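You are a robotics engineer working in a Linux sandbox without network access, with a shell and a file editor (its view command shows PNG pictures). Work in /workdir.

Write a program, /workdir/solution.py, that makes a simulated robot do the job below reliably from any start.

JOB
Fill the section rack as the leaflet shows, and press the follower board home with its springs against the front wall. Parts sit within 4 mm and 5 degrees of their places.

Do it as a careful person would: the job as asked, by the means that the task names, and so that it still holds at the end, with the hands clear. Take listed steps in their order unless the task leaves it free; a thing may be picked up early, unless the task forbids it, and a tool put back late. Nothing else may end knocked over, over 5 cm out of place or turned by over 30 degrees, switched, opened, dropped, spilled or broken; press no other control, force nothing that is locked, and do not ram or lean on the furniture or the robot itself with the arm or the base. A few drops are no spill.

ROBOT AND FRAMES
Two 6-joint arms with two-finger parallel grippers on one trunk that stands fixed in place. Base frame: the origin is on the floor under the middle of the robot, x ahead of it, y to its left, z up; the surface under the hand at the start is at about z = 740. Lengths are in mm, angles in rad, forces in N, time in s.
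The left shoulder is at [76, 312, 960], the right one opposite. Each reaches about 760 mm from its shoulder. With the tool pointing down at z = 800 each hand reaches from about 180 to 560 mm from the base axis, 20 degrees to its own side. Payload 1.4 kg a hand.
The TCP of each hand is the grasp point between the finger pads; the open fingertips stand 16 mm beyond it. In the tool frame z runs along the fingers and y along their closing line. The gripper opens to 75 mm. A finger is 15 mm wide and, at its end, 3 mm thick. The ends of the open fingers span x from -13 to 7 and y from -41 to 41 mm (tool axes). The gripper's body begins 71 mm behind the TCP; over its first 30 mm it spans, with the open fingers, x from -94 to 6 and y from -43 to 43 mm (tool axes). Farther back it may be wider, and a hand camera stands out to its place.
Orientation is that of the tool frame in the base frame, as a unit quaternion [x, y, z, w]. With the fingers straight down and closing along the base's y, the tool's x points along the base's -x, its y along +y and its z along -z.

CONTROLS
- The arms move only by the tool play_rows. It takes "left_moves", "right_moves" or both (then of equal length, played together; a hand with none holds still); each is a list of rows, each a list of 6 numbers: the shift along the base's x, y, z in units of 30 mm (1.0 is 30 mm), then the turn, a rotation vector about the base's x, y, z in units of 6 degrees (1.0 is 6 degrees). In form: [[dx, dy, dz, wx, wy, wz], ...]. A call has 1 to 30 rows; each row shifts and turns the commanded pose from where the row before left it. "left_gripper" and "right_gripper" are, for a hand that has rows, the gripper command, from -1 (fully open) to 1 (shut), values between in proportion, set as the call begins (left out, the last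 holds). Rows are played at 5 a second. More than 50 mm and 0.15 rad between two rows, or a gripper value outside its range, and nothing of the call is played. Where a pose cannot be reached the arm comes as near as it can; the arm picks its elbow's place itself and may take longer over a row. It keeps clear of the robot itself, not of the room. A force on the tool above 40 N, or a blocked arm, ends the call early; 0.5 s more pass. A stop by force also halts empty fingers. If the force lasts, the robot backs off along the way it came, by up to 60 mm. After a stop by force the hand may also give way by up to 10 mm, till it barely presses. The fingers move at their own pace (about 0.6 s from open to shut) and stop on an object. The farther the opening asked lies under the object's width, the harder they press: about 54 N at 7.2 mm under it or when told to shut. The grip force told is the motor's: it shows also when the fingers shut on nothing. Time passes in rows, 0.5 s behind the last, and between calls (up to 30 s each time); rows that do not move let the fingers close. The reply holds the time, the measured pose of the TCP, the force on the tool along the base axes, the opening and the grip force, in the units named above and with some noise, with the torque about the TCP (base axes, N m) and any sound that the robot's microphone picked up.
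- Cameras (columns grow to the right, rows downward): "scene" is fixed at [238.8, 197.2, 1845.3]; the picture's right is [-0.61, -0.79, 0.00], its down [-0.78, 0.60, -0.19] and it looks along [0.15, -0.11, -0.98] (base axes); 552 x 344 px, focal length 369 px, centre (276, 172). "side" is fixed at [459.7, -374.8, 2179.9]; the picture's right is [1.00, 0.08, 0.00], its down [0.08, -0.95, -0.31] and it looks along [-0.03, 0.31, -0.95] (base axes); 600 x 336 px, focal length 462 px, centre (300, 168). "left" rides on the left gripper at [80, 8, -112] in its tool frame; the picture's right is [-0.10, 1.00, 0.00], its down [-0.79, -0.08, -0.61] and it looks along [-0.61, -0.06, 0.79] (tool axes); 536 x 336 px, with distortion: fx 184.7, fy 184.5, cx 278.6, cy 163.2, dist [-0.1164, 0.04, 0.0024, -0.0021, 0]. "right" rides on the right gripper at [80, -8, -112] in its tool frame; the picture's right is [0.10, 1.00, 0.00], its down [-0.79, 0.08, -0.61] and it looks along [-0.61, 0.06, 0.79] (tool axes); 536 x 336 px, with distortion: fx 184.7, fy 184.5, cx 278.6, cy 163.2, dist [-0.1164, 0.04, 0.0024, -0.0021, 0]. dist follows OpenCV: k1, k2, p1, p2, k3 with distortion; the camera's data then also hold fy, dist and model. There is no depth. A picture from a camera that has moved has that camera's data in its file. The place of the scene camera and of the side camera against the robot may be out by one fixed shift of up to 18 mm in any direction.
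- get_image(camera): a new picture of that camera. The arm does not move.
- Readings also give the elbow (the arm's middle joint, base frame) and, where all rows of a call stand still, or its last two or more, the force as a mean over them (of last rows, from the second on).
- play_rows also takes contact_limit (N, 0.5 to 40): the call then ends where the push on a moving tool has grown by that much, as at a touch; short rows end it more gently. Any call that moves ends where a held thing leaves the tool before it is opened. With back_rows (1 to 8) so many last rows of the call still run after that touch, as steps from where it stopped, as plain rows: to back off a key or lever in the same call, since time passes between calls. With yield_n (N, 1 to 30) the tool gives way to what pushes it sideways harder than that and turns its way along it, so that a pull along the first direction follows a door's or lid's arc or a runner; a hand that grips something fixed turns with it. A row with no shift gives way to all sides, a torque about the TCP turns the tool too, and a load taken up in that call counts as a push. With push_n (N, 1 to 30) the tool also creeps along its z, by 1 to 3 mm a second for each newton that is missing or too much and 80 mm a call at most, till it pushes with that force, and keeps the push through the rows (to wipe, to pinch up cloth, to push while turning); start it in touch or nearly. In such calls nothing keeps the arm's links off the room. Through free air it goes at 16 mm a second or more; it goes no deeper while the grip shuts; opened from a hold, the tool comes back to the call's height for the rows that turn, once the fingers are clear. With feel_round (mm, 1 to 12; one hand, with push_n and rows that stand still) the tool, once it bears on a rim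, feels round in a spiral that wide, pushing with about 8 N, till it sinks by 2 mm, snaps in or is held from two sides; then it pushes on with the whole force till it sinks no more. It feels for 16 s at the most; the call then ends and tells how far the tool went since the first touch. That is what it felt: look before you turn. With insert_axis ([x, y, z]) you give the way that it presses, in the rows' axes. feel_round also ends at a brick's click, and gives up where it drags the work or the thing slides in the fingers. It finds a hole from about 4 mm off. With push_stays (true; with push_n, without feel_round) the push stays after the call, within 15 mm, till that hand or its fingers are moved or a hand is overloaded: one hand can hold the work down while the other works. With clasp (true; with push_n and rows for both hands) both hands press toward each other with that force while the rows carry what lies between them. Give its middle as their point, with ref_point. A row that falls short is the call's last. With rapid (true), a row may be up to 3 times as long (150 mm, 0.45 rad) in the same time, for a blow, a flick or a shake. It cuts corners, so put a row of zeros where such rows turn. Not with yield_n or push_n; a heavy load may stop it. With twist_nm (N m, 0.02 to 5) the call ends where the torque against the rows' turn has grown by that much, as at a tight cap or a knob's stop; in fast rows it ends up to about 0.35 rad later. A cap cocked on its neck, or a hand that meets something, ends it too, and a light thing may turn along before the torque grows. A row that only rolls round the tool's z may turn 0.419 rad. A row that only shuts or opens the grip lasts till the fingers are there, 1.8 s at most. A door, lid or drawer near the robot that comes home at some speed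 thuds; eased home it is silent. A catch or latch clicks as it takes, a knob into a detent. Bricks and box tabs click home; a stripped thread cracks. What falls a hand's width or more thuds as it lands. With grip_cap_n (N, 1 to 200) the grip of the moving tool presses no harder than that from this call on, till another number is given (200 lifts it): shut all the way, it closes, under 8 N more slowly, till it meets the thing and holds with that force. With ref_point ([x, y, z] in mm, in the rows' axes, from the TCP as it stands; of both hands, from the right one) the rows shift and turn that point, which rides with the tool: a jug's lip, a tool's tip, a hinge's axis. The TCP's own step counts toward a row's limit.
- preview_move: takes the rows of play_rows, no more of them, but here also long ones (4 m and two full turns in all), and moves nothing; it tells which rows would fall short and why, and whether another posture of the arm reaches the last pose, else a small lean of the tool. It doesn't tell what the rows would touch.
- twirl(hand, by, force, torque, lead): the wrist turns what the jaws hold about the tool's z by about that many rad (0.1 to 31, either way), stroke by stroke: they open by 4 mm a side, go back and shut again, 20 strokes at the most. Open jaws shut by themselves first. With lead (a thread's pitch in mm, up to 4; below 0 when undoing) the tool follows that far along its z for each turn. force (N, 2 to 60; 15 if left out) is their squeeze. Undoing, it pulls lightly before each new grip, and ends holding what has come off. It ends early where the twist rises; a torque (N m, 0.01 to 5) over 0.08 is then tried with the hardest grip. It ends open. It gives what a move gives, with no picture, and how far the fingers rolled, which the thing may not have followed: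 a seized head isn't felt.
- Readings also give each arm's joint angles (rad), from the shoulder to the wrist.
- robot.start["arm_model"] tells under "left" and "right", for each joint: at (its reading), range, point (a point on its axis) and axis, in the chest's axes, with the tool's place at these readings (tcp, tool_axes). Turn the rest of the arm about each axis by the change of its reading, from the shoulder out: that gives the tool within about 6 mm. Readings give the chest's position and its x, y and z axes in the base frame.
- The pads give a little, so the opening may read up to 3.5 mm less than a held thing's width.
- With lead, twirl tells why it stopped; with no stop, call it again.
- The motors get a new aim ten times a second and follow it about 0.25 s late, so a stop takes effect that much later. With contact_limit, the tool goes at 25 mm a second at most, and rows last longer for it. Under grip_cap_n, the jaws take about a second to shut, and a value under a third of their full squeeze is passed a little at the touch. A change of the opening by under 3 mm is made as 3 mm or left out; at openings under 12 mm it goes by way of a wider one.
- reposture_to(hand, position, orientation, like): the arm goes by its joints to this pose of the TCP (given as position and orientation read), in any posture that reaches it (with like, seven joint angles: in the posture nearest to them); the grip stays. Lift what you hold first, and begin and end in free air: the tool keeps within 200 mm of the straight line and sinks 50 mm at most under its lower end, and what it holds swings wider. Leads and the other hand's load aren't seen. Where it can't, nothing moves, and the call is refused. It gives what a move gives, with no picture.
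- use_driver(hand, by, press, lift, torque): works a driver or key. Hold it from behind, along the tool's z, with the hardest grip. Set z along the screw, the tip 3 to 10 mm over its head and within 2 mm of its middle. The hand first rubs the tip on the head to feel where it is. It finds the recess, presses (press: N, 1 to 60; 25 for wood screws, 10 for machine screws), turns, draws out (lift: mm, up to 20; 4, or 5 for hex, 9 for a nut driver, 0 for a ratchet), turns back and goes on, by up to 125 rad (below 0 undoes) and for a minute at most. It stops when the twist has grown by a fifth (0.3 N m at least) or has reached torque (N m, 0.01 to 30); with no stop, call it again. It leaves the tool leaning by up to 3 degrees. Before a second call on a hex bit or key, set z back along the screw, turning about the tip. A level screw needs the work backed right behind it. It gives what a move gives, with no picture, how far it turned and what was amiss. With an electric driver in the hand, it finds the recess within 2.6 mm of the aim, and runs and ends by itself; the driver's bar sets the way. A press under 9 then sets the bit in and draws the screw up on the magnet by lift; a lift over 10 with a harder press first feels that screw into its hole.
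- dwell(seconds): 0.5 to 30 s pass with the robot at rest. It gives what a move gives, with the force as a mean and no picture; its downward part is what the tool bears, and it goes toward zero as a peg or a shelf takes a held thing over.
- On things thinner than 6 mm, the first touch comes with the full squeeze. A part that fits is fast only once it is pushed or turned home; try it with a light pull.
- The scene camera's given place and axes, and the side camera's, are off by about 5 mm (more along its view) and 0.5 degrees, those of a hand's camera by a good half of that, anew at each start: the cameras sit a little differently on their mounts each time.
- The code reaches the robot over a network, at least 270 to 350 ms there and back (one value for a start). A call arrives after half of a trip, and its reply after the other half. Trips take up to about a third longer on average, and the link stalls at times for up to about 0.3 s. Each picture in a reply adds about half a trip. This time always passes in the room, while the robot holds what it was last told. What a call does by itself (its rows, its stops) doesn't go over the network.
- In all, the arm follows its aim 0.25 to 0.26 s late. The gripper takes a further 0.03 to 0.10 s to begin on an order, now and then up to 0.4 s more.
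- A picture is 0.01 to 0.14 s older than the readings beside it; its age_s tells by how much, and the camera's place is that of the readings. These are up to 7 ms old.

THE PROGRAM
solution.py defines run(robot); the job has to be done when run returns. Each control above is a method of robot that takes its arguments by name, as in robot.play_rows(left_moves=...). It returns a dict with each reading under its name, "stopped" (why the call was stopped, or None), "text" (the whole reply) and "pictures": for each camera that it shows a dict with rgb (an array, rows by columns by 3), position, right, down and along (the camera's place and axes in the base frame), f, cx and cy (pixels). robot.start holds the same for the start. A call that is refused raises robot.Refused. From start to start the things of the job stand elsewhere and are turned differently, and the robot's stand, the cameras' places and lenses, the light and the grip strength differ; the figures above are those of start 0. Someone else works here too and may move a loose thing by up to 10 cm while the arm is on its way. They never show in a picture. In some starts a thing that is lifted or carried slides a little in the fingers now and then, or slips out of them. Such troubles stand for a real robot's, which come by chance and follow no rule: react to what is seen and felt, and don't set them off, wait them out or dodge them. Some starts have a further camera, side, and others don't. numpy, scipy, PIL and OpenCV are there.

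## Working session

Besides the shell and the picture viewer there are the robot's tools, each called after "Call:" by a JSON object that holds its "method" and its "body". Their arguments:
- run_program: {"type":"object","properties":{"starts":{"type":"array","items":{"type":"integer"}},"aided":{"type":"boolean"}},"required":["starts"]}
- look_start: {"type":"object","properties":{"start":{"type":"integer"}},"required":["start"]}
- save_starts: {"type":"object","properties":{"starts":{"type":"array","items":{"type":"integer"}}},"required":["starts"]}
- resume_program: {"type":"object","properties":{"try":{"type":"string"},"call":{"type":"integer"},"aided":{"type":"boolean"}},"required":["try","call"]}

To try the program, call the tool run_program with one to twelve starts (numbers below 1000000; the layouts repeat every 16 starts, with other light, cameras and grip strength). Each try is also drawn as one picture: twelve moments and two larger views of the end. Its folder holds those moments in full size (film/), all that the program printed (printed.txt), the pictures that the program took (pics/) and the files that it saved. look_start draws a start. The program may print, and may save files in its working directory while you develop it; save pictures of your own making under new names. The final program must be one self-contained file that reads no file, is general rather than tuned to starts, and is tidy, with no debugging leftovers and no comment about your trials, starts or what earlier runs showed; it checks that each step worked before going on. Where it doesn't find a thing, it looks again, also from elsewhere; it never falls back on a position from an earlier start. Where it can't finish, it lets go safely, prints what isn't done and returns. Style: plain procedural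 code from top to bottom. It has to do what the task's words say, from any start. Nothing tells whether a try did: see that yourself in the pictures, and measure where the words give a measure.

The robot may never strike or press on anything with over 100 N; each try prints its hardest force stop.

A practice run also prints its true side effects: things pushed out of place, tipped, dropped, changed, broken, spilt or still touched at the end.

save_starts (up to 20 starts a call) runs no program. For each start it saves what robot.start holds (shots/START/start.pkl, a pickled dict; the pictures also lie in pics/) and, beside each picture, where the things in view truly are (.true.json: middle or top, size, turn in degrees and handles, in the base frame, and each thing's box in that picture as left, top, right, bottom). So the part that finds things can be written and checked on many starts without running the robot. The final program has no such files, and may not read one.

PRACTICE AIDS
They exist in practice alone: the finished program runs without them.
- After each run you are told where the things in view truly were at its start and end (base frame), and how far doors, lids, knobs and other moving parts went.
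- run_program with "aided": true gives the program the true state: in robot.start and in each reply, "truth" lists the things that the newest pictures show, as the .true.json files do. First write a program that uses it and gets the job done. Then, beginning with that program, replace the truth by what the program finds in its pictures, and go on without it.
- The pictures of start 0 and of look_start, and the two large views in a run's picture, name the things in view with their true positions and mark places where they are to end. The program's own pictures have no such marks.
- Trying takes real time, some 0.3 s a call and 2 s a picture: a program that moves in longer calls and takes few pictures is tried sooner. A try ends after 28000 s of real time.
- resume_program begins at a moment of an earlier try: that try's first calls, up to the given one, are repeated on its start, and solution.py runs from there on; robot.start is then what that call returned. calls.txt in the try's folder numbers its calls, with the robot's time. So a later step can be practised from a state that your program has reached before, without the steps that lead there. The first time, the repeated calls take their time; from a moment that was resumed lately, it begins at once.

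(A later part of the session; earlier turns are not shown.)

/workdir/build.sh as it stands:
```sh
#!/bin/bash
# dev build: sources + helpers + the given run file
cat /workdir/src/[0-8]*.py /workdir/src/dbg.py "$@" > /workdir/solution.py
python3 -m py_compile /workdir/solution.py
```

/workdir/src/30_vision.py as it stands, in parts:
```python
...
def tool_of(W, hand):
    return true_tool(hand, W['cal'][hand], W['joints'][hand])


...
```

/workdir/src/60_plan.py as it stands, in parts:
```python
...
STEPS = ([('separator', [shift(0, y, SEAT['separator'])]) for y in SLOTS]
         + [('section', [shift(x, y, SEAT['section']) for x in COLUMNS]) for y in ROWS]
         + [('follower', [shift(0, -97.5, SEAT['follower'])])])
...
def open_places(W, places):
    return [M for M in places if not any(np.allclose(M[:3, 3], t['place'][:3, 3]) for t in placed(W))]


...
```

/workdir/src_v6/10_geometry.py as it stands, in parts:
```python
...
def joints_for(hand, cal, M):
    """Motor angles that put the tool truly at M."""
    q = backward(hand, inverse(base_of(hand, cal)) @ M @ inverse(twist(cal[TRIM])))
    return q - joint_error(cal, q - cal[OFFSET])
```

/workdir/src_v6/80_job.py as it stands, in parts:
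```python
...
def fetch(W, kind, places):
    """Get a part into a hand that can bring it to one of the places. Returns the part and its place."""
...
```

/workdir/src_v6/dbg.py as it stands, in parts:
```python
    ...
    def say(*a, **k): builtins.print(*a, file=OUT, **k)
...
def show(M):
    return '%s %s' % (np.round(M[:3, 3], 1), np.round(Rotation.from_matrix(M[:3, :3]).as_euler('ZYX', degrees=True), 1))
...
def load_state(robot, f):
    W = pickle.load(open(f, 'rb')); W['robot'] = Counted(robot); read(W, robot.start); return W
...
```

```bash
cd /workdir && cat src/dbg.py ex/drop.py core.py summ.py; ls runs | tail -30
```

```text
# ---- development helpers
import pickle, copy, time, builtins, os, traceback
np.set_printoptions(suppress=True, linewidth=200, precision=2)
LOG = []
KINDS = {'section rack': 'rack', 'comb section': 'section', 'separator': 'separator', 'sprung follower board': 'follower'}
OFFLINE = os.environ.get('OFFLINE') == '1'
if not OFFLINE:
    OUT = open('out.txt', 'w', buffering=1)
    def say(*a, **k): builtins.print(*a, file=OUT, **k)
    def print(*a, **k): say('PRINT', *a); builtins.print(*a, **k)
else:
    say = builtins.print
def freeze(W):
    return copy.deepcopy({k: v for k, v in W.items() if k not in ('robot', 'reading', 'views')})
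def save_log():
    pickle.dump(LOG, open('log.pkl', 'wb'))
def truth_things(truth):
    out = []
    for t in truth:
        if t['name'] in KINDS and abs(t['centre'][1]) < 650:
            M = shift(t['centre'][0], t['centre'][1], t['foot_top_z'][0]) @ turn(z=t['yaw'])
            if KINDS[t['name']] == 'follower': M = M @ shift(y=5.6)
            out.append((KINDS[t['name']], M))
    return out
def overlay(W, view, k=2):
    im = np.clip(view['rgb'][..., ::-1] * (220 / np.percentile(view['rgb'], 97)), 0, 255).astype(np.uint8)
    im = cv2.resize(im, None, fx=k, fy=k, interpolation=cv2.INTER_CUBIC)
    if not W['things']: return im
    uv, n, style, J, owner, edge = edge_points(W, view, W['things'], np.zeros(len(W['cov'])))
    for u, o in zip((uv + .5) * k - .5, owner):
        cv2.circle(im, (int(round(u[0])), int(round(u[1]))), 1, (0, 0, 255) if W['things'][o]['hand'] else (0, 200, 0), -1)
    return im
def show(M):
    return '%s %s' % (np.round(M[:3, 3], 1), np.round(Rotation.from_matrix(M[:3, :3]).as_euler('ZYX', degrees=True), 1))
def showv(M):
    v = untwist(M); return '%s %s' % (np.round(v[:3], 1), np.round(np.degrees(v[3:]), 1))
def showcal(W, h):
    c = W['cal'][h]; return '%s dq %s sag %s base %s mount %s %s' % (h[0], np.degrees(c[OFFSET]).round(1), np.degrees(c[SAG]).round(1), c[BASE].round(1), c[MOUNT][:3].round(1), np.degrees(c[MOUNT][3:]).round(1))
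def centre_of(W, t): return apply(pose_of(W, t), [[0, 0, HEIGHT[t['kind']] / 2]])[0]
def truth_rel(W, t):
    T = W.get('truth')
    try:
        r = [x for x in T if x['name'] == 'section rack'][0]
        c = centre_of(W, t); x = min((x for x in T if KINDS.get(x['name']) == t['kind']), key=lambda x: np.linalg.norm(np.subtract(x['centre'], c)))
    except Exception: return ''
    R = shift(*r['centre'][:2], TABLE) @ turn(z=r['yaw'])
    return 'T %s tilt %s foot %.0f R %.0f %.0f %.0f' % (apply(inverse(R), [x['centre']])[0].round(1), x['tilt'], x['foot_top_z'][0] - TABLE, *r['centre'][:2], r['yaw'])
def est_rel(W, t):
    M = in_rack(W, t); z = foot_heights(W, t)
    N = M @ turn(z=180 * (M[0, 0] < 0))
    return 'c %s z %.1f..%.1f rot %s' % (apply(M, [[0, 0, HEIGHT[t['kind']] / 2]])[0].round(1), z.min(), z.max(), np.degrees(untwist(N)[3:]).round(1))
def save_state(W, name):
    pickle.dump(freeze(W), open(name + '.pkl', 'wb')); say('STATE', name, 't', W['reading']['t'], 'calls', CALLS[0])
def load_state(robot, f):
    W = pickle.load(open(f, 'rb')); W['robot'] = Counted(robot); read(W, robot.start); return W
CALLS = [0]; NPIC = [0]; VIEWS = []; NSTATE = [0]
class Counted:
    def __init__(s, r): s.r = r; s.start = r.start; s.Refused = r.Refused
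    def __getattr__(s, n):
        f = getattr(s.r, n)
        def g(*a, **k):
            CALLS[0] += 1
            r = f(*a, **k)
            if n == 'get_image': s.truth = r.get('truth') or []
            else:
                L = [l for l in r.get('text', '').split('\n') if l and not l.startswith(('t:', 'left_', 'right_', 'chest', 'truth', 'truly'))]
                if r.get('stopped') or any('reach' in l or 'ound' in l or 'heard' in l for l in L): say('  !!', n, r.get('stopped'), [l[:300] for l in L], [np.degrees(np.delete(r[h + '_joint angles'], 2)).round() for h in HANDS if h + '_moves' in k])
            return r
        return g
def wrap(name):
    def deco(f):
        inner = globals()[name]
        globals()[name] = lambda *a, **k: f(inner, *a, **k)
    return deco
def caller(): return [f.name for f in traceback.extract_stack() if f.name not in ('<lambda>', '_', 'caller', 'seen_heights')][-1]
def verdict(robot):
    T = []
    for c in ('scene', 'left', 'right'): T += [t for t in robot.get_image(camera=c).get('truth') or [] if t not in T]
    r = [x for x in T if x['name'] == 'section rack']
    if not r: return
    R = inverse(shift(*r[0]['centre'][:2], TABLE) @ turn(z=r[0]['yaw'])); worst = []
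    for kind, places in STEPS:
        for M in places:
            want = apply(M, [(0, -4.5 * (kind == 'follower'), HEIGHT[kind] / 2)])[0]
            c = [(np.linalg.norm(apply(R, [x['centre']])[0] - want), min(x['tilt'], 180 - x['tilt']), abs((x['yaw'] - r[0]['yaw'] + 90) % 180 - 90)) for x in T if KINDS.get(x['name']) == kind]
            worst.append(min(c) if c else (999, 0, 0))
    say('VERDICT', np.max(worst, 0).round(1), [round(w[0]) for w in worst])
if not OFFLINE:
    @wrap('new_world')
    def _(f, robot):
        W = f(robot); W['robot'] = Counted(robot); return W
    @wrap('snap')
    def _(f, W, hand):
        v = f(W, hand); VIEWS.append(v)
        W['truth'] = (W.get('truth', []) if len(VIEWS) > 1 else []) + W['robot'].truth
        return v
    @wrap('look')
    def _(f, W, hands, *wanted, **kw):
        VIEWS.clear(); before = freeze(W); NPIC[0] += 1; who = caller()
        try: f(W, hands, *wanted, **kw)
        finally:
            LOG.append(dict(kind='look', n=NPIC[0], before=before, wanted=[W['things'].index(t) for t in wanted], views=[{k: x for k, x in v.items() if k not in ('image', 'slopes')} for v in VIEWS], truth=W.get('truth')))
            pickle.dump(LOG.pop(), open('look_%03d.pkl' % NPIC[0], 'wb'))
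            cv2.imwrite('ov_%03d.jpg' % NPIC[0], np.vstack([overlay(W, v) for v in VIEWS]))
            t = wanted[-1]
            say('  %3d %-9s %s' % (NPIC[0], who[:9], '/'.join('%d' % (100 * t['seen'][1]) + '(%d)' % t['seen'][0] * (t['seen'][0] < 30) for t in wanted)), est_rel(W, t) if t['kind'] != 'rack' else show(t['pose']), truth_rel(W, t))
    @wrap('take_stock')
    def _(f, W):
        VIEWS.clear(); before = freeze(W); NSTATE[0] += 1
        try: f(W)
        finally:
            pickle.dump((before, [{k: x for k, x in v.items() if k not in ('image', 'slopes')} for v in VIEWS], W.get('truth')), open('stock_%d.pkl' % NSTATE[0], 'wb'))
            say('stock', len(VIEWS), 'views', ' '.join('%s(%.0f,%.0f,%.0f)' % (t['kind'][:3], *t['pose'][:2, 3], yaw_of(t['pose'])) for t in W['things'] if t['place'] is None))
            for h in HANDS: say('  ', showcal(W, h))
        save_state(W, 's%d' % NSTATE[0])
    @wrap('grab')
    def _(f, W, way):
        t = way['thing']
        say('--', t['kind'], W['things'].index(t), 'at', t['pose'][:2, 3].round(), way['hand'], 'cost %.1f' % way['cost'], 'G', show(way['grasp']), '->', way.get('goal', np.eye(4))[:2, 3].round(), round(yaw_of(way.get('goal', np.eye(4)))), 't', W['reading']['t'])
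        try: f(W, way)
        finally: say('      grip', W['opening'][way['hand']])
    @wrap('clear_hands')
    def _(f, W):
        NSTATE[0] += 1; save_state(W, 's%d' % NSTATE[0]); return f(W)
    @wrap('fetch')
    def _(f, W, *a):
        NSTATE[0] += 1; save_state(W, 's%d' % NSTATE[0]); return f(W, *a)
    @wrap('let_go')
    def _(f, W, hand, *a):
        say('      let go', est_rel(W, held_by(W, hand)), 'open %.0f' % a[0]); f(W, hand, *a)
    @wrap('line_up')
    def _(f, W, t, M, *a):
        f(W, t, M, *a); say('      lined    ', est_rel(W, t), 'q3 %.0f' % np.degrees(W['joints'][t['hand']][2]))
    @wrap('need')
    def _(f, c, why):
        if not c: say('TROUBLE', why, 'in', '>'.join(x.name for x in traceback.extract_stack() if x.name not in ('<lambda>', '_') and x.name in globals()))
        f(c, why)
    @wrap('run')
    def _(f, robot):
        try: f(robot)
        except Exception: say(traceback.format_exc()[-900:]); builtins.print('CRASH')
        verdict(robot)

DROP = {}; RNG = np.random.default_rng(int(time.time() * 1000) % 100000)
@wrap('lift')
def _(f, W, way):
    f(W, way); DROP.clear()
    if way['thing']['kind'] == 'section' and way['thing']['place'] is None and RNG.random() < 0.5: DROP[way['hand']] = int(RNG.integers(5, 34))
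@wrap('let_go')
def _(f, *a):
    DROP.clear(); f(*a)
def dropping(s, **k):
    hand = 'left' if 'left_moves' in k else 'right'; rows = k[hand + '_moves']; g = Counted.__getattr__(s, 'play_rows')
    if hand in DROP:
        if DROP[hand] < len(rows):
            n = DROP.pop(hand)
            if n: g(**{hand + '_moves': rows[:n]})
            r = dict(g(**{hand + '_moves': rows[n:n + 3], hand + '_gripper': -1})); r['stopped'] = 'test drop'
            say('DROP at', r[hand + '_position']); return r
        DROP[hand] -= len(rows)
    return g(**k)
Counted.play_rows = dropping
@wrap('take_stock')
def _(f, W):
    f(W)
    T = W['robot'].get_image(camera='scene').get('truth') or []
    say('   odd:', [(t['centre'], t['tilt'], t['foot_top_z']) for t in T if KINDS.get(t['name']) in COUNT and 3 < t['tilt'] < 177 or t['name'] == 'comb section' and t['foot_top_z'][0] > 750], 'found', len(W['things']))
def work(W):
    for k in range(14):
        try:
            clear_hands(W); take_stock(W); put_back(W, ['section']); bring_rack_near(W); fill_rack(W)
            return True
        except (Trouble, W['robot'].Refused) as trouble:
            print(f'Taking a fresh look, since {trouble}.')
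            if 'missing' in str(trouble) or W['reading']['t'] > 3300: return False
import glob,os; os.environ["OFFLINE"]="1"
for _f in sorted(glob.glob('/workdir/src/[0-9]*.py'))+['/workdir/src/dbg.py']:
    exec(compile(open(_f).read(),_f,'exec'),globals())
from mont import mont
import json,sys
class FakeRobot:
    def __init__(s,start): s.start=start
def start_of(n): return pickle.load(open(f'/workdir/shots/{n}/start.pkl','rb'))
def truth_of(n): return truth_things(json.load(open(f'/workdir/shots/{n}/pics/000_side.true.json'))['things'])
def rundir(run): return sorted(glob.glob('/workdir/runs/%s'%run))[-1]
def look_of(run,n):
    """world, views, wanted and truth of a logged look"""
    e=pickle.load(open(rundir(run)+'/look_%03d.pkl'%n,'rb')); W=e['before']; W['truth']=e['truth']
    return W,[dict(v,image=smoothed(v['rgb'])) for v in e['views']],[W['things'][k] for k in e['wanted']]
def stock_of(run,n=1):
    W,views,T=pickle.load(open(rundir(run)+'/stock_%d.pkl'%n,'rb'))
    return W,[dict(v,image=smoothed(v['rgb'])) for v in views],T
def state_of(run,n): return pickle.load(open(rundir(run)+'/s%d.pkl'%n,'rb'))
def rectify(W,v,M,x0,x1,y0,y1,k):
    xs,ys=np.meshgrid(np.arange(x0,x1,1/k),np.arange(y1,y0,-1/k))
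    P=apply(inverse(eye_of(W,v))@M,np.c_[xs.ravel(),ys.ravel(),0*xs.ravel()])
    uv=project(v,P)[0].reshape(xs.shape+(2,)).astype(np.float32)
    return cv2.remap(v['rgb'][...,::-1],uv[...,0],uv[...,1],cv2.INTER_CUBIC)
def survey_of(n):
    W,views,T=pickle.load(open(glob.glob('/workdir/runs/01[78]_start%d/survey.pkl'%n)[0],'rb'))
    for v in views: v['image']=smoothed(v['rgb'])
    return W,views,truth_things(T)
import glob,sys,re
for f in sorted(glob.glob('/workdir/runs/%s*/out.txt'%sys.argv[1]),key=lambda f:int(re.search(r'start(\d+)',f).group(1))):
    s=open(f,errors='ignore').read(); n=int(re.search(r'start(\d+)',f).group(1)); B=s.split('\n-- ')[1:]
    def tag(b):
        k=b[:3]
        if 'insert' in b: return k+('%d'%(b.count('enter_rim') or (b.count('enter_sep')+1)//2))+'!'*('TROUBLE' in b)
        return '['+k+(' re' if '-> [0. 0.]' in b else '')+'!'*('TROUBLE' in b)+']'
    print(n,'L%d'%(n%16),' '.join(map(tag,B)).replace('1 ',' '),re.findall(r'VERDICT.*',s))
    for l in s.split('\n'):
        if l.startswith('TROUBLE') or 'Error' in l: print('     ',l[8:].replace('; the commanded pose is now the measured one','').replace('run>work>','')[:170])
041_start115
041_start116
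041_start118
041_start119
041_start120
041_start121
041_start122
041_start123
041_start124
042_start112
043_start116
043_start118
043_start122
043_start123
043_start128
043_start129
043_start130
043_start131
043_start132
043_start133
043_start134
043_start135
044_start136
044_start137
044_start138
044_start139
044_start140
044_start141
044_start142
044_start143
```

```bash
cd /workdir && python3 summ.py 044 | cut -c1-220
```

```text
136 L8 [rac] sep sep3 sep sec0! sec1! [rac!] sec1! [rac!] [rac!] sec0! [rac!] [rac!] [rac!] [rac!] [rac!] ['VERDICT [428.5  63.    8. ] [1, 2, 1, 149, 106, 129, 75, 128, 73, 146, 101, 429]']
      the right arm stopped short: test drop in fill_rack>insert>travel>follow>play
      the right hand does not come to its goal in fill_rack>insert>enter_section>enter_rim>line_up>settle
      the left hand does not come to its goal in bring_rack_near>drag>grab>settle
      the right hand does not come to its goal in fill_rack>insert>enter_section>enter_rim>line_up>settle
      the left hand does not come to its goal in bring_rack_near>drag>grab>settle
      the left hand does not come to its goal in bring_rack_near>drag>grab>settle
      the right arm stopped short: test drop in fill_rack>insert>travel>follow>play
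      the left hand does not come to its goal in bring_rack_near>drag>grab>settle
      the left hand does not come to its goal in bring_rack_near>drag>grab>settle
      the left hand does not come to its goal in bring_rack_near>drag>grab>settle
      the left hand does not come to its goal in bring_rack_near>drag>grab>settle
      the left hand does not come to its goal in bring_rack_near>drag>grab>settle
137 L9 [rac] sep sep sep sec sec0! sec1! [sec!] sec0! sec1! sec1! sec0! sec1! sec1! sec0! sec0! ['VERDICT [430.  90.  88.] [1, 1, 1, 2, 97, 53, 73, 104, 79, 137, 112, 430]']
      the left arm stopped short: test drop in fill_rack>insert>travel>follow>play
      the left arm stopped short: test drop in fill_rack>insert>enter_section>enter_rim>line_up>settle>follow>play
      the left hand does not come to its goal in fill_rack>fetch>pick_up>grab>settle
      the left arm stopped short: test drop in fill_rack>insert>travel>follow>play
      the right hand does not come to its goal in fill_rack>insert>enter_section>enter_rim>line_up>settle
      the right hand does not come to its goal in fill_rack>insert>enter_section>enter_rim>line_up>settle
      the right arm stopped short: test drop in fill_rack>insert>travel>follow>play
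      the left hand does not come to its goal in fill_rack>insert>enter_section>enter_rim>line_up>settle
      the left hand does not come to its goal in fill_rack>insert>enter_section>enter_rim>line_up>settle
      the left arm stopped short: test drop in fill_rack>insert>travel>follow>play
      the right arm stopped short: test drop in fill_rack>insert>travel>follow>play
138 L10 [rac] [rac] sep sep sep sec sec1! sec0! sec0! sec1! ['VERDICT [380.  69.  87.] [1, 1, 1, 110, 2, 121, 51, 144, 102, 176, 144, 380]']
      the left arm stopped short: test drop in fill_rack>insert>enter_section>enter_rim>line_up>settle>go_through>follow>play
      the left arm stopped short: test drop in fill_rack>insert>travel>follow>play
      the left arm stopped short: test drop in fill_rack>insert>travel>follow>play
      the left hand does not come to its goal in fill_rack>insert>enter_section>enter_rim>line_up>settle
      the left hand does not come to its goal in put_back>set_down>settle
      the left hand does not come to its goal in put_back>set_down>settle
      the left hand does not come to its goal in put_back>set_down>settle
      the left hand does not come to its goal in put_back>set_down>settle
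      the left hand does not come to its goal in put_back>set_down>settle
      the left hand does not come to its goal in put_back>set_down>settle
      the section is not where it should be in fill_rack>seat_parts>look
      the section is not where it should be in fill_rack>seat_parts>look
      the section is not where it should be in fill_rack>seat_parts>look
139 L11 [sec] [rac!] sep2 sep sep4 sec0! [sec!] [rac!] [sec!] [sec!] [rac!] [sec!] [rac!] ['VERDICT [372.3  90.   88. ] [1, 0, 1, 95, 124, 70, 106, 78, 111, 112, 137, 372]']
      the rack is not where it should be in bring_rack_near>drag>grab>look
      the left arm stopped short: test drop in fill_rack>insert>travel>follow>play
      the left hand does not come to its goal in fill_rack>fetch>pick_up>grab>settle
      the left hand does not come to its goal in bring_rack_near>drag>grab>settle
      the left hand does not come to its goal in fill_rack>fetch>pick_up>grab>settle
      the left hand does not come to its goal in fill_rack>fetch>pick_up>grab>settle
      the left hand does not come to its goal in bring_rack_near>drag>grab>settle
      the left hand does not come to its goal in fill_rack>fetch>pick_up>grab>settle
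      the left hand does not come to its goal in bring_rack_near>drag>grab>settle
140 L12 [sec!] [rac] sep sep sep6 sec2 sec sec0! sec6 sec0! [sec!] sec1! [sec!] sec0! ['VERDICT [402.2   0.   86. ] [0, 1, 1, 1, 1, 1, 2, 51, 52, 102, 103, 402]']
      the right arm stopped short: test drop in bring_rack_near>move>set_down>follow>play
      the right arm stopped short: test drop in fill_rack>insert>travel>follow>play
      the left arm stopped short: test drop in fill_rack>insert>travel>follow>play
      the left hand does not come to its goal in fill_rack>fetch>pick_up>grab>settle
      the left arm stopped short: test drop in fill_rack>insert>enter_section>enter_rim>line_up>settle>go_through>follow>play
      the left hand does not come to its goal in fill_rack>fetch>pick_up>grab>settle
      the left arm stopped short: test drop in fill_rack>insert>travel>follow>play
      no section can be brought to its place in fill_rack>fetch>pick_up
      no section can be brought to its place in fill_rack>fetch>pick_up
141 L13 [rac] sep sep sep sec sec0! [sec!] [sec!] [sec!] [sec!] [sec!] [sec!] [sec!] [sec!] [sec!] [sec!] [sec!] [sec!] [sec!] ['VERDICT [396.5   0.   87. ] [0, 0, 0, 0, 109, 51, 120, 103, 150, 154, 170, 396]']
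      the right arm stopped short: test drop in fill_rack>insert>travel>follow>play
      the right hand does not come to its goal in fill_rack>fetch>pick_up>grab>settle
      the right hand does not come to its goal in fill_rack>fetch>pick_up>grab>settle
      the right hand does not come to its goal in fill_rack>fetch>pick_up>grab>settle
      the right hand does not come to its goal in fill_rack>fetch>pick_up>grab>settle
      the right hand does not come to its goal in fill_rack>fetch>pick_up>grab>settle
      the right hand does not come to its goal in fill_rack>fetch>pick_up>grab>settle
      the right hand does not come to its goal in fill_rack>fetch>pick_up>grab>settle
      the right hand does not come to its goal in fill_rack>fetch>pick_up>grab>settle
      the right hand does not come to its goal in fill_rack>fetch>pick_up>grab>settle
      the right hand does not come to its goal in fill_rack>fetch>pick_up>grab>settle
      the right hand does not come to its goal in fill_rack>fetch>pick_up>grab>settle
      the right hand does not come to its goal in fill_rack>fetch>pick_up>grab>settle
      the right hand does not come to its goal in fill_rack>fetch>pick_up>grab>settle
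142 L14 [rac] sep sep sep sec0! sec [sec re] sec2 [sec!] sec0! [sec!] sec0! [sec!] [sec!] [sec!] [sec!] [sec!] [sec!] [sec!] [sec!] [sec!] ['VERDICT [406.9  90.   88. ] [2, 2, 1, 2, 2, 53, 50, 104, 102, 155, 122, 407]']
      the right arm stopped short: stopped in row 9 (right hand): the held thing left the tool in fill_rack>insert>travel>follow>play
      the right hand does not come to its goal in fill_rack>fetch>pick_up>grab>settle
      the right arm stopped short: test drop in fill_rack>insert>travel>follow>play
      the right hand does not come to its goal in fill_rack>fetch>pick_up>grab>settle
      the right arm stopped short: test drop in fill_rack>insert>travel>follow>play
      the right hand does not come to its goal in fill_rack>fetch>pick_up>grab>settle
      the right hand does not come to its goal in fill_rack>fetch>pick_up>grab>settle
      the right hand does not come to its goal in fill_rack>fetch>pick_up>grab>settle
      the right hand does not come to its goal in fill_rack>fetch>pick_up>grab>settle
      the right hand does not come to its goal in fill_rack>fetch>pick_up>grab>settle
      the right hand does not come to its goal in fill_rack>fetch>pick_up>grab>settle
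      the right hand does not come to its goal in fill_rack>fetch>pick_up>grab>settle
      the right hand does not come to its goal in fill_rack>fetch>pick_up>grab>settle
      the right hand does not come to its goal in fill_rack>fetch>pick_up>grab>settle
143 L15 [rac] sep2 sep sep sec sec6 sec sec0! [sec!] [sec!] [sec!] [sec!] [sec!] [sec!] [sec!] sec0! sec sec1! ['VERDICT [412.9  50.   86. ] [1, 0, 1, 1, 2, 1, 52, 51, 104, 102, 143, 413]']
      the left arm stopped short: test drop in fill_rack>insert>travel>follow>play
      the left hand does not come to its goal in fill_rack>fetch>pick_up>grab>settle
      the left hand does not come to its goal in fill_rack>fetch>pick_up>grab>settle
      the left hand does not come to its goal in fill_rack>fetch>pick_up>grab>settle
      the left arm stopped short: None in take_stock>survey>travel>follow>play
      the left hand does not come to its goal in fill_rack>fetch>pick_up>grab>settle
      the left hand does not come to its goal in fill_rack>fetch>pick_up>grab>settle
      the left hand does not come to its goal in fill_rack>fetch>pick_up>grab>settle
      the left hand does not come to its goal in fill_rack>fetch>pick_up>grab>settle
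      the left arm stopped short: test drop in fill_rack>insert>travel>follow>play
      the left arm stopped short: None in take_stock>survey>travel>follow>play
      the right arm stopped short: test drop in fill_rack>insert>enter_section>enter_rim>line_up>settle>go_through>follow>play
```

```bash
cd /workdir && for s in 141 142; do echo == $s; grep -v '^STATE\|^   [lr] dq\|lined\|enter_\|line_up\|^PRINT' runs/044_start$s/out.txt | cut -c1-260 | tail -n +14 | head -70; done
```

```text
== 141
-- separator 11 at [420. 392.] left cost 0.0 G [ 0.3  0.  82.5] [180.   5. 180.] -> [ 0. 11.] 0 t 258.8
   10 grab      70 c [-372.5   83.    51.6] z 7.6..7.7 rot [-2.6 -2.5 87.2] T [-374.1   84.7   52. ] tilt 1 foot 8 R 360 11 -87
      grip 1.2
   11 lift      93 c [-377.7   83.7   78.6] z 33.5..35.8 rot [-1.1 -1.9 86.8] T [-376.    85.8   79. ] tilt 2 foot 34 R 360 11 -87
   12 insert    81/73 c [  0.3   7.  190.9] z 138.8..155.3 rot [-0.  -4.2 -0.7] T [  0.4   7.  190. ] tilt 4 foot 138 R 360 11 -87
      let go c [ 0.5 11.1 59.9] z 15.7..16.1 rot [-0.  -0.1 -0.1] open 12
   16 seat_part 81/70 c [ 0.1 10.9 60.1] z 16.0..16.2 rot [-0.1  0.1 -0.1] T [-0.4 11.  60. ] tilt 0 foot 16 R 360 11 -87
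-- separator 12 at [420. 362.] left cost 0.0 G [ 0.   0.  82.5] [180.   0. 180.] -> [  0. -40.] 0 t 335.4
   17 grab      78 c [-342.5   80.7   51.7] z 7.7..7.8 rot [-1.5 -1.4 86.9] T [-341.1   83.    52. ] tilt 1 foot 8 R 360 11 -87
      grip 1.2
   18 lift      88 c [-343.    83.8   79.5] z 33.1..38.0 rot [-0.4 -2.3 86.5] T [-341.   86.   80.] tilt 2 foot 34 R 360 11 -87
   19 insert    79/67 c [ -2.7 -43.2 186.3] z 135.0..149.7 rot [-0.3 -3.7 -0.3] T [ -2.3 -42.9 187. ] tilt 3 foot 136 R 360 11 -87
      let go c [  1.4 -40.8  60.4] z 15.7..17.1 rot [ 0.  -0.3 -0.2] open 12
   23 seat_part 82/85 c [  0.1 -40.7  61.4] z 17.4..17.5 rot [-0.1  0.   0. ] T [ -0.1 -41.   60. ] tilt 0 foot 16 R 360 11 -87
-- section 1 at [434. 227.] left cost 0.7 G [ -2.7   0.  114. ] [180.  20. 180.] -> [-54.  88.] 0 t 416.7
   24 grab      82 c [-208.2   87.6   53.8] z -0.3..-0.2 rot [ 0.1  0.  -9.8] T [-207.7   87.    54. ] tilt 0 foot 0 R 360 11 -87
      grip 36.7
   25 lift      73 c [-208.8   87.1   79.3] z 24.9..25.7 rot [-0.3  0.3 -9.3] T [-207.8   86.    80. ] tilt 0 foot 26 R 360 11 -87
   26 insert    86/77 c [-57.4  87.8 193.4] z 134.9..144.2 rot [-0.3 -4.8 -0.3] T [-57.5  88.1 194. ] tilt 4 foot 137 R 360 11 -87
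      let go c [-54.2  89.   68.6] z 14.4..14.9 rot [ 0.2 -0.2  0. ] open 43
   30 seat_part 87/87 c [-54.3  87.8  58.7] z 4.3..5.2 rot [ 0.2 -0.3 -0.5] T [-54.5  88.   60. ] tilt 0 foot 6 R 360 11 -87
-- section 2 at [ 421. -247.] right cost 0.7 G [  2.7   0.  114. ] [180. -20. 180.] -> [54. 88.] 0 t 524.2
   31 grab      83 c [264.9  46.3  54. ] z -0.1..0.1 rot [ 0.1 -0.1 -6. ] T [264.8  46.2  54. ] tilt 0 foot 0 R 360 11 -87
      grip 37.1
   32 lift      88(28) c [262.8  48.5  77.8] z 22.0..25.6 rot [ 1.4  1.3 -5.4] T [263.8  47.3  80. ] tilt 1 foot 26 R 360 11 -87
  !! play_rows None ["right joints allow a turn about the tool's z of: [3.142, -1.047]", 'heard: thud'] [array([ 23.,  21.,  75.,  85., 107., -54.])]
DROP at [401.7, -248.0, 1017.1]
TROUBLE the right arm stopped short: test drop in run>work>fill_rack>insert>travel>follow>play
stock 18 views rac(359,14,-87) sec(344,229,93) sec(336,-215,91) sec(271,238,89) sec(519,242,93) sec(511,-251,81) sec(246,-207,98) fol(428,-357,-180) tip(486,-162,15)
   odd: [([485.0, -166.0, 794.0], 90, [740.0, 848.0])] found 13
   33 seat_part 87/89 c [-54.2  88.4  58.9] z 4.3..5.5 rot [ 0.2 -0.5 -1.5] T [-54.5  88.   60. ] tilt 0 foot 6 R 360 11 -87
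-- section 6 at [ 336. -215.] right cost 0.8 G [  2.7   0.  114. ] [180. -20. 180.] -> [54. 88.] 0 t 679.4
   34 grab      90 c [227.4 -38.2  53.9] z -0.2..-0.1 rot [ 0.1 -0.1 -3.2] T [227.3 -37.9  54. ] tilt 0 foot 0 R 360 11 -87
TROUBLE the right hand does not come to its goal in run>work>fill_rack>fetch>pick_up>grab>settle
      grip 56.9
stock 18 views rac(359,14,-86) sec(336,-215,91) sec(344,229,93) sec(511,-251,81) sec(271,238,89) sec(246,-206,98) sec(519,242,92) fol(428,-357,-179) tip(486,-162,15)
   odd: [([485.0, -166.0, 794.0], 90, [740.0, 848.0])] found 13
   35 seat_part 88/89 c [-54.1  88.4  58.9] z 4.2..5.6 rot [ 0.3 -0.6 -1.6] T [-54.5  88.   60. ] tilt 0 foot 6 R 360 11 -87
-- section 5 at [ 336. -215.] right cost 0.8 G [  2.7   0.  114. ] [180. -20. 180.] -> [54. 88.] 0 t 847.7
   36 grab      89 c [227.2 -38.3  53.8] z -0.3..-0.1 rot [ 0.1 -0.1 -3.2] T [227.3 -37.9  54. ] tilt 0 foot 0 R 360 11 -87
TROUBLE the right hand does not come to its goal in run>work>fill_rack>fetch>pick_up>grab>settle
      grip 56.9
stock 18 views rac(359,14,-86) sec(344,229,93) sec(336,-216,91) sec(271,238,89) sec(512,-251,80) sec(519,242,93) sec(246,-207,98) fol(428,-357,-179) tip(487,-162,15)
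   odd: [([485.0, -166.0, 794.0], 90, [740.0, 848.0])] found 13
   37 seat_part 88/89 c [-53.8  88.3  58.9] z 4.1..5.7 rot [ 0.3 -0.7 -1.6] T [-54.5  88.   60. ] tilt 0 foot 6 R 360 11 -87
-- section 6 at [ 336. -216.] right cost 0.8 G [ 10.2   0.  114. ] [180. -20. 180.] -> [54. 88.] 0 t 1014.1
   38 grab      88 c [227.4 -38.3  53.8] z -0.3..-0.1 rot [ 0.1 -0.1 -3.3] T [227.3 -37.9  54. ] tilt 0 foot 0 R 360 11 -87
TROUBLE the right hand does not come to its goal in run>work>fill_rack>fetch>pick_up>grab>settle
      grip 56.9
stock 18 views rac(359,14,-86) sec(336,-215,91) sec(344,229,93) sec(271,238,89) sec(512,-251,81) sec(246,-207,98) sec(519,242,93) fol(428,-357,-179) tip(487,-162,15)
   odd: [([485.0, -166.0, 794.0], 90, [740.0, 848.0])] found 13
   39 seat_part 88/88 c [-53.9  88.2  58.9] z 4.1..5.7 rot [ 0.3 -0.8 -1.9] T [-54.5  88.   60. ] tilt 0 foot 6 R 360 11 -87
-- section 5 at [ 336. -215.] right cost 0.8 G [ 10.2   0.  114. ] [180. -20. 180.] -> [54. 88.] 0 t 1181.1
   40 grab      87 c [227.3 -38.4  53.7] z -0.5..-0.2 rot [ 0.1 -0.1 -3.3] T [227.3 -37.9  54. ] tilt 0 foot 0 R 360 11 -87
TROUBLE the right hand does not come to its goal in run>work>fill_rack>fetch>pick_up>grab>settle
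      grip 56.9
stock 18 views rac(359,14,-86) sec(336,-216,91) sec(344,229,93) sec(511,-251,81) sec(271,238,89) sec(246,-207,98) sec(519,242,93) fol(428,-357,-179) tip(487,-162,15)
   odd: [([485.0, -166.0, 794.0], 90, [740.0, 848.0])] found 13
   41 seat_part 87/88 c [-53.8  88.3  58.9] z 4.0..5.8 rot [ 0.3 -0.8 -1.9] T [-54.5  88.   60. ] tilt 0 foot 6 R 360 11 -87
-- section 5 at [ 336. -216.] right cost 0.8 G [ 10.2   0.  114. ] [180. -20. 180.] -> [54. 88.] 0 t 1348.0
   42 grab      87 c [227.3 -38.1  53.4] z -0.7..-0.4 rot [ 0.1 -0.1 -3.2] T [227.3 -37.9  54. ] tilt 0 foot 0 R 360 11 -87
TROUBLE the right hand does not come to its goal in run>work>fill_rack>fetch>pick_up>grab>settle
      grip 56.9
stock 18 views rac(359,15,-86) sec(336,-215,90) sec(344,229,93) sec(271,238,89) sec(511,-251,80) sec(519,242,93) sec(246,-207,98) fol(428,-357,-179) tip(487,-162,15)
   odd: [([485.0, -166.0, 794.0], 90, [740.0, 848.0])] found 13
   43 seat_part 89/89 c [-53.8  88.2  58.9] z 4.0..5.8 rot [ 0.3 -0.9 -1.9] T [-54.5  88.   60. ] tilt 0 foot 6 R 360 11 -87
-- section 5 at [ 336. -216.] right cost 0.8 G [ 10.2   0.  114. ] [180. -20. 180.] -> [54. 88.] 0 t 1543.1
   44 grab      89 c [227.3 -38.   53.5] z -0.6..-0.3 rot [ 0.1 -0.1 -3.2] T [227.3 -37.9  54. ] tilt 0 foot 0 R 360 11 -87
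TROUBLE the right hand does not come to its goal in run>work>fill_rack>fetch>pick_up>grab>settle
      grip 56.9
== 142
-- separator 11 at [420. 304.] left cost 0.5 G [-24.    0.   82.6] [180.  15. 180.] -> [ 0. 11.] 0 t 261.2
   10 grab      79 c [-342.1   39.9   51.8] z 7.7..7.8 rot [  1.4  -1.3 -87.5] T [-340.8   45.1   52. ] tilt 1 foot 8 R 368 -33 -92
      grip 1.2
   11 lift      96 c [-342.4   40.4   77.8] z 32.8..34.8 rot [  1.5  -0.8 -87.9] T [-340.8   45.1   78. ] tilt 1 foot 34 R 368 -33 -92
   12 insert    80/75 c [ -2.8   8.7 190.6] z 141.7..151.6 rot [-0.2 -2.5 -0.4] T [ -0.3   9.  189. ] tilt 4 foot 138 R 368 -33 -92
      let go c [ 1.1 10.9 60.5] z 15.9..17.0 rot [ 0.2 -0.3 -0.1] open 12
   16 seat_part 82/68 c [ 0.  11.1 60.7] z 16.5..16.9 rot [ 0.   0.1 -0. ] T [ 1.6 11.1 60. ] tilt 0 foot 16 R 368 -33 -92
-- separator 12 at [422. 270.] left cost 0.1 G [ 0.3  0.  82.5] [180.   5. 180.] -> [  0. -40.] 0 t 346.1
   17 grab      80 c [-307.6   44.2   51.7] z 7.6..7.7 rot [  1.3  -1.2 -88. ] T [-305.8   46.4   52. ] tilt 1 foot 8 R 368 -33 -92
      grip 1.2
   18 lift      94 c [-307.7   43.8   76.8] z 32.2..33.4 rot [  1.2  -0.8 -88.5] T [-305.8   45.4   78. ] tilt 1 foot 33 R 368 -33 -92
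   19 insert    76/76 c [ -2.4 -46.  188.4] z 138.5..150.4 rot [-0.3 -3.  -0.7] T [ -1.4 -46.1 187. ] tilt 4 foot 136 R 368 -33 -92
      let go c [  1.1 -40.9  61. ] z 16.7..17.3 rot [-0.1 -0.2 -0.1] open 12
   23 seat_part 75/76 c [  0.2 -40.7  60.7] z 16.1..17.4 rot [ 0.   0.3 -0.1] T [  0.4 -41.   60. ] tilt 0 foot 16 R 368 -33 -92
-- section 1 at [ 435. -278.] right cost 0.7 G [  1.6  -0.5 112.6] [   1.3   14.9 -174.8] -> [54. 88.] 0 t 438.1
   24 grab      77 c [237.9  81.5  54.1] z 0.0..0.2 rot [ 0.1 -0.1 12.8] T [238.4  79.4  54. ] tilt 0 foot 0 R 368 -33 -92
      grip 36.9
   25 lift      87 c [238.7  81.8  79.4] z 24.3..26.5 rot [ 0.6 -0.9 12.7] T [238.4  79.4  80. ] tilt 1 foot 26 R 368 -33 -92
  !! play_rows stopped in row 9 (right hand): the held thing left the tool; the commanded pose is now the measured one ["right joints allow a turn about the tool's z of: [0.524, -3.665]", 'stopped in row 9 (right hand): the held thing left the tool; the comman
TROUBLE the right arm stopped short: stopped in row 9 (right hand): the held thing left the tool; the commanded pose is now the measured one in run>work>fill_rack>insert>travel>follow>play
stock 18 views rac(364,-37,-93) sec(454,-264,77) sec(350,-307,95) sec(347,165,98) sec(426,164,87) sec(513,-309,95) sec(236,-270,82) sec(230,190,86) sec(501,181,85) fol(420,-414,180)
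   odd: [] found 13
   26 seat_part 84/74 c [  0.3 -40.7  61.6] z 17.4..17.8 rot [ 0.   0.1 -0.1] T [  0.4 -41.   60. ] tilt 0 foot 16 R 368 -33 -92
-- section 5 at [ 350. -307.] right cost 0.7 G [  1.6  -0.5 112.6] [   1.3   14.9 -174.8] -> [54. 88.] 0 t 594.8
   27 grab      77 c [270.7  -1.2  53.9] z -0.1..-0.0 rot [ 0.1 -0.   7. ] T [270.3  -3.6  54. ] tilt 0 foot 0 R 368 -33 -92
      grip 36.9
   28 lift      87 c [270.7  -1.2  79.3] z 24.4..26.2 rot [ 0.3 -0.8  6.9] T [270.3  -3.6  80. ] tilt 0 foot 25 R 368 -33 -92
   29 insert    83/70 c [ 58.6  88.4 193.3] z 136.7..142.0 rot [ 0.   2.8 -0.1] T [ 59.9  89.1 193. ] tilt 3 foot 136 R 368 -33 -92
      let go c [55.1 87.9 75.5] z 21.2..21.7 rot [ 0.1  0.3 -0. ] open 49
   33 seat_part 83/81 c [49.6 88.2 58.5] z 4.0..4.9 rot [ 0.1 -0.4  0.2] T [52.  87.9 60. ] tilt 0 foot 6 R 368 -33 -92
-- section 5 at [450. -91.] right cost 10.0 G [  0.7  -0.  114.5] [ -0.   5. 180.] -> [0. 0.] 0 t 679.9
   34 grab      83 c [49.6 88.1 58.3] z 4.0..4.7 rot [-0.  -0.4 -0.1] T [52.  87.9 60. ] tilt 0 foot 6 R 368 -33 -92
      grip 36.9
   35 lift      78 c [50.2 87.  83.3] z 27.9..30.7 rot [ 1.5  0.8 -0.2] T [52.  87.9 84. ] tilt 1 foot 30 R 367 -33 -92
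      let go c [53.8 87.1 70.1] z 15.7..16.6 rot [-0.2  0.4  0.1] open 43
   36 seat_part 85/86 c [53.7 87.5 58.4] z 3.9..4.9 rot [ 0.3 -0.4 -0.1] T [56. 88. 60.] tilt 0 foot 6 R 367 -33 -92
-- section 6 at [347. 165.] left cost 1.7 G [ 10.2   0.5 112.2] [ -2.3  24.9 174.5] -> [-54.  88.] 180 t 743.4
   37 grab      80 c [-200.6  -25.5   53.8] z -0.3..-0.2 rot [ 0.1 -0.  10.5] T [-200.3  -24.    54. ] tilt 0 foot 0 R 367 -33 -92
      grip 36.9
   38 lift      83 c [-199.8  -23.1   84. ] z 27.9..32.2 rot [ 1.1 -1.7  9.9] T [-200.4  -22.    85. ] tilt 1 foot 30 R 367 -33 -92
   39 insert    82/74 c [-56.4  84.  190.5] z 133.0..140.2 rot [-0.3 -3.7  0.2] T [-56.   85.1 191. ] tilt 3 foot 135 R 367 -33 -92
      let go c [-53.7  87.9  77.4] z 23.0..23.8 rot [ 0.2 -0.3 -0.4] open 49
   46 seat_part 82/83/88 c [-56.9  88.5  59.3] z 4.8..5.7 rot [ 0.  -0.5 -0.4] T [-53.1  89.2  60. ] tilt 0 foot 6 R 368 -33 -92
-- section 4 at [ 454. -264.] right cost 0.3 G [ -0.5   0.5 112.8] [-179.6    5.  -175. ] -> [54. 37.] 180 t 864.2
   47 grab      82 c [222.3 100.5  53.8] z -0.2..-0.1 rot [  0.1  -0.  -10.4] T [223.7  98.9  54. ] tilt 0 foot 0 R 368 -33 -92
TROUBLE the right hand does not come to its goal in run>work>fill_rack>fetch>pick_up>grab>settle
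      grip 57.0
stock 18 views rac(363,-37,-93) sec(454,-264,77) sec(426,164,87) sec(515,-309,94) sec(236,-270,82) sec(230,190,86) sec(501,181,84) fol(420,-414,180)
   odd: [] found 13
   48 seat_part 81/83/87 c [-57.7  88.8  59.3] z 4.9..5.7 rot [ 0.1 -0.4 -0.6] T [-53.1  89.2  60. ] tilt 0 foot 6 R 368 -33 -92
-- section 9 at [ 236. -270.] right cost 0.3 G [  0.5  -0.5 112.8] [   0.4    5.  -175. ] -> [54. 37.] 0 t 1045.4
   49 grab      86 c [ 238.1 -117.9   53.6] z -0.4..-0.4 rot [ 0.   0.  -5.3] T [ 238.3 -118.8   54. ] tilt 0 foot 0 R 368 -33 -92
      grip 36.9
   50 lift      92 c [ 238.9 -115.2   78.9] z 24.4..25.4 rot [ 0.4 -0.3 -5.4] T [ 237.2 -116.8   79. ] tilt 1 foot 25 R 368 -33 -92
  !! play_rows None ["right joints allow a turn about the tool's z of: [1.571, -2.793]", 'heard: thud'] [array([15.,  4., 94., 82., 87., 31.])]
DROP at [295.8, -206.4, 1010.0]
TROUBLE the right arm stopped short: test drop in run>work>fill_rack>insert>travel>follow>play
stock 18 views rac(363,-37,-93) sec(454,-264,78) sec(426,164,87) sec(514,-309,94) sec(230,190,86) sec(502,181,84) tip(216,-180,144) fol(420,-414,180)
   odd: [([220.0, -177.0, 794.0], 90, [740.0, 848.0])] found 13
   51 seat_part 80/85/89 c [-57.4  88.7  59.3] z 4.8..5.7 rot [ 0.2 -0.4 -0.8] T [-53.1  89.2  60. ] tilt 0 foot 6 R 368 -33 -92
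-- section 6 at [ 454. -264.] right cost 0.3 G [ -0.5   0.5 112.8] [-179.6    5.  -175. ] -> [54. 37.] 180 t 1220.2
   52 grab      83 c [222.4 100.4  53.4] z -0.6..-0.5 rot [  0.   -0.  -10.5] T [223.7  98.9  54. ] tilt 0 foot 0 R 368 -33 -92
TROUBLE the right hand does not come to its goal in run>work>fill_rack>fetch>pick_up>grab>settle
      grip 57.0
stock 18 views rac(363,-37,-93) sec(454,-264,77) sec(426,164,87) sec(517,-307,90) sec(230,190,86) sec(501,181,84) tip(216,-180,145) fol(420,-415,180)
   odd: [([220.0, -177.0, 794.0], 90, [740.0, 848.0])] found 13
   53 seat_part 80/84/87 c [-57.7  88.8  59.3] z 4.8..5.7 rot [ 0.1 -0.4 -0.6] T [-53.1  89.2  60. ] tilt 0 foot 6 R 368 -33 -92
-- section 6 at [ 454. -264.] right cost 0.3 G [  0.5  -0.5 112.8] [   0.4    5.  -175. ] -> [54. 37.] 0 t 1414.0
   54 grab      79 c [222.2 100.6  53.6] z -0.5..-0.4 rot [  0.1  -0.  -10.7] T [223.7  98.9  54. ] tilt 0 foot 0 R 368 -33 -92
      grip 36.9
```

```bash
cd /workdir && ls runs/044_start141 | grep -v 'look_\|ov_' | head -60; grep STATE runs/044_start141/out.txt | head -12; head -c 1500 runs/044_start141/calls.txt; wc runs/044_start141/calls.txt
```

```text
calls.txt
film
film.png
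out.txt
pics
printed.txt
s1.pkl
s10.pkl
s11.pkl
s12.pkl
s13.pkl
s14.pkl
s15.pkl
s16.pkl
s17.pkl
s18.pkl
s19.pkl
s2.pkl
s20.pkl
s21.pkl
s22.pkl
s23.pkl
s24.pkl
s25.pkl
s26.pkl
s27.pkl
s28.pkl
s29.pkl
s3.pkl
s30.pkl
s31.pkl
s32.pkl
s33.pkl
s34.pkl
s35.pkl
s36.pkl
s37.pkl
s38.pkl
s39.pkl
s4.pkl
s40.pkl
s41.pkl
s42.pkl
s43.pkl
s44.pkl
s45.pkl
s46.pkl
s47.pkl
s48.pkl
s5.pkl
s6.pkl
s7.pkl
s8.pkl
s9.pkl
solution.py
stock_12.pkl
stock_15.pkl
stock_18.pkl
stock_2.pkl
stock_21.pkl
STATE s1 t 0.0 calls 0
STATE s2 t 104.5 calls 42
STATE s3 t 171.0 calls 58
STATE s4 t 252.0 calls 97
STATE s5 t 328.6 calls 134
STATE s6 t 416.7 calls 176
STATE s7 t 514.6 calls 217
STATE s8 t 546.1 calls 229
STATE s9 t 653.6 calls 271
STATE s10 t 679.4 calls 278
STATE s11 t 715.2 calls 293
STATE s12 t 821.9 calls 335
1 3.3 s play_rows
2 8.2 s play_rows
3 10.0 s play_rows
4 12.7 s play_rows
5 13.0 s get_image
6 18.0 s play_rows
7 18.4 s get_image
8 22.2 s play_rows
9 22.5 s get_image
10 26.1 s play_rows
11 26.5 s get_image
12 31.1 s play_rows
13 31.4 s get_image
14 36.1 s play_rows
15 36.5 s get_image
16 41.9 s play_rows
17 42.2 s get_image
18 46.9 s play_rows
19 47.2 s get_image
20 51.2 s play_rows
21 51.5 s get_image
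22 56.4 s play_rows
23 58.2 s play_rows
24 60.9 s play_rows
25 61.2 s get_image
26 66.2 s play_rows
27 66.5 s get_image
28 70.3 s play_rows
29 70.7 s get_image
30 74.3 s play_rows
31 74.6 s get_image
32 79.3 s play_rows
33 79.7 s get_image
34 84.2 s play_rows
35 84.6 s get_image
36 90.0 s play_rows
37 90.3 s get_image
38 94.9 s play_rows
39 95.2 s get_image
40 99.1 s play_rows
41 99.4 s get_image
42 104.5 s play_rows
43 127.6 s get_image
44 139.3 s play_rows
45 141.2 s play_rows
46 147.5 s play_rows
47 149.5 s play_rows
48 149.9 s get_image
49 152.2 s play_rows
50 154.3 s play_rows
51 156.2 s play_rows
52 158.0 s play_rows
53 160.0 s play_rows
54 164.9 s play_rows
55 166.8 s play_rows
56 168.6 s play_rows
57 171.0 s play_rows
58 171.3 s get_image
59 177.3 s play_rows
60 179.7 s play_rows
61 185.2 s play_rows
62 187.4 s play_rows
63 187.8 s get_image
64 190.1 s play_rows
65 192.0 s play_rows
66 194.0 s play_rows
67 196.1 s play_rows
68 198.1 s play_rows
69 198.4 s get_image
70 205.6 s play_rows
71 207.0 s play_rows
72 209.9 s play_rows
73 211.8 s play_rows
74 212.1 s get_imag 1101  4404 24874 runs/044_start141/calls.txt
```

```bash
cd /workdir && cat ex/r5.py; cat > ex/r6.py <<'EOF'

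def run(robot):
    W = load_state(robot, '/workdir/runs/044_start141/s10.pkl')
    inner = globals()['play']
    goal_box = {}
    def logged(W, hand, commands):
        inner(W, hand, commands)
        r = W['reading']
        say('   play', hand, 'cmd', np.degrees(commands[-1]).round(1), 'q', np.degrees(W['joints'][hand]).round(1), 'tool', show(tool_of(W, hand)), 'F', r[hand + '_wrist_force'], 'T', r[hand + '_wrist_torque'], [l for l in r['text'].split('\n') if not l.startswith(('t:', 'left_', 'right_', 'chest', 'truth', 'truly', 'right joints', 'left joints'))])
    globals()['play'] = logged
    s_inner = globals()['settle']
    def s(W, hand, goal, *a):
        say('settle to', show(goal), np.degrees(joints_for(hand, W['cal'][hand], goal)).round(1)); s_inner(W, hand, goal, *a)
    globals()['settle'] = s
    try:
        kind, places = STEPS[3]
        fetch(W, kind, open_places(W, places))
    except Trouble as t:
        say(t)
    for c in ('scene', 'left', 'right'): robot.get_image(camera=c)
EOF
./build.sh ex/r6.py
```

```text
def run(robot):
    W = load_state(robot, '/workdir/runs/041_start112/s23.pkl')
    try:
        fill_rack(W); clear_hands(W)
    except Exception: say(traceback.format_exc()[-900:])
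    verdict(robot)
```

Call:
{"method": "resume_program", "body": {"try": "044_start141", "call": 278, "aided": true}}

```text
start 141: the program ran to its end; ended at 716 s after 18 calls; force stops 0; side effects: none; picture: runs/045_start141/film.png
truly, at the start (base frame, mm): section rack middle [431.0, 11.0, 798.0], turned -87.0 degrees; separator middle [425.0, 389.0, 792.0], turned 0.0 degrees; separator middle [425.0, 356.0, 792.0], turned 0.0 degrees; separator middle [425.0, 321.0, 792.0], turned 0.0 degrees; comb section middle [521.0, 237.0, 794.0], turned -88.0 degrees; comb section middle [506.0, -247.0, 794.0], turned -99.0 degrees; comb section middle [436.0, 223.0, 794.0], turned -97.0 degrees; comb section middle [420.0, -251.0, 794.0], turned -93.0 degrees; comb section middle [346.0, 226.0, 794.0], turned -88.0 degrees; comb section middle [334.0, -218.0, 794.0], turned -90.0 degrees; comb section middle [273.0, 235.0, 794.0], turned -91.0 degrees; comb section middle [245.0, -208.0, 794.0], turned -82.0 degrees; sprung follower board middle [425.0, -354.0, 802.0], turned -180.0 degrees
truly, at the end (base frame, mm): section rack middle [360.0, 11.0, 798.0], turned -87.0 degrees; separator middle [371.0, 12.0, 800.0], turned -87.0 degrees; separator middle [320.0, 9.0, 800.0], turned -87.0 degrees; separator middle [422.0, 14.0, 800.0], turned -87.0 degrees; comb section middle [521.0, 237.0, 794.0], turned -88.0 degrees; comb section middle [510.0, -255.0, 794.0], turned -100.0 degrees; comb section middle [445.0, 70.0, 800.0], turned 93.0 degrees; comb section middle [485.0, -166.0, 794.0], turned 103.0 degrees; comb section middle [346.0, 226.0, 794.0], turned -88.0 degrees; comb section middle [334.0, -218.0, 794.0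], turned -90.0 degrees; comb section middle [273.0, 235.0, 794.0], turned -91.0 degrees; comb section middle [245.0, -208.0, 794.0], turned -82.0 degrees; sprung follower board middle [425.0, -354.0, 802.0], turned -180.0 degrees; leaflet middle [722.0, 0.0, 873.0], turned -102.0 degrees
```

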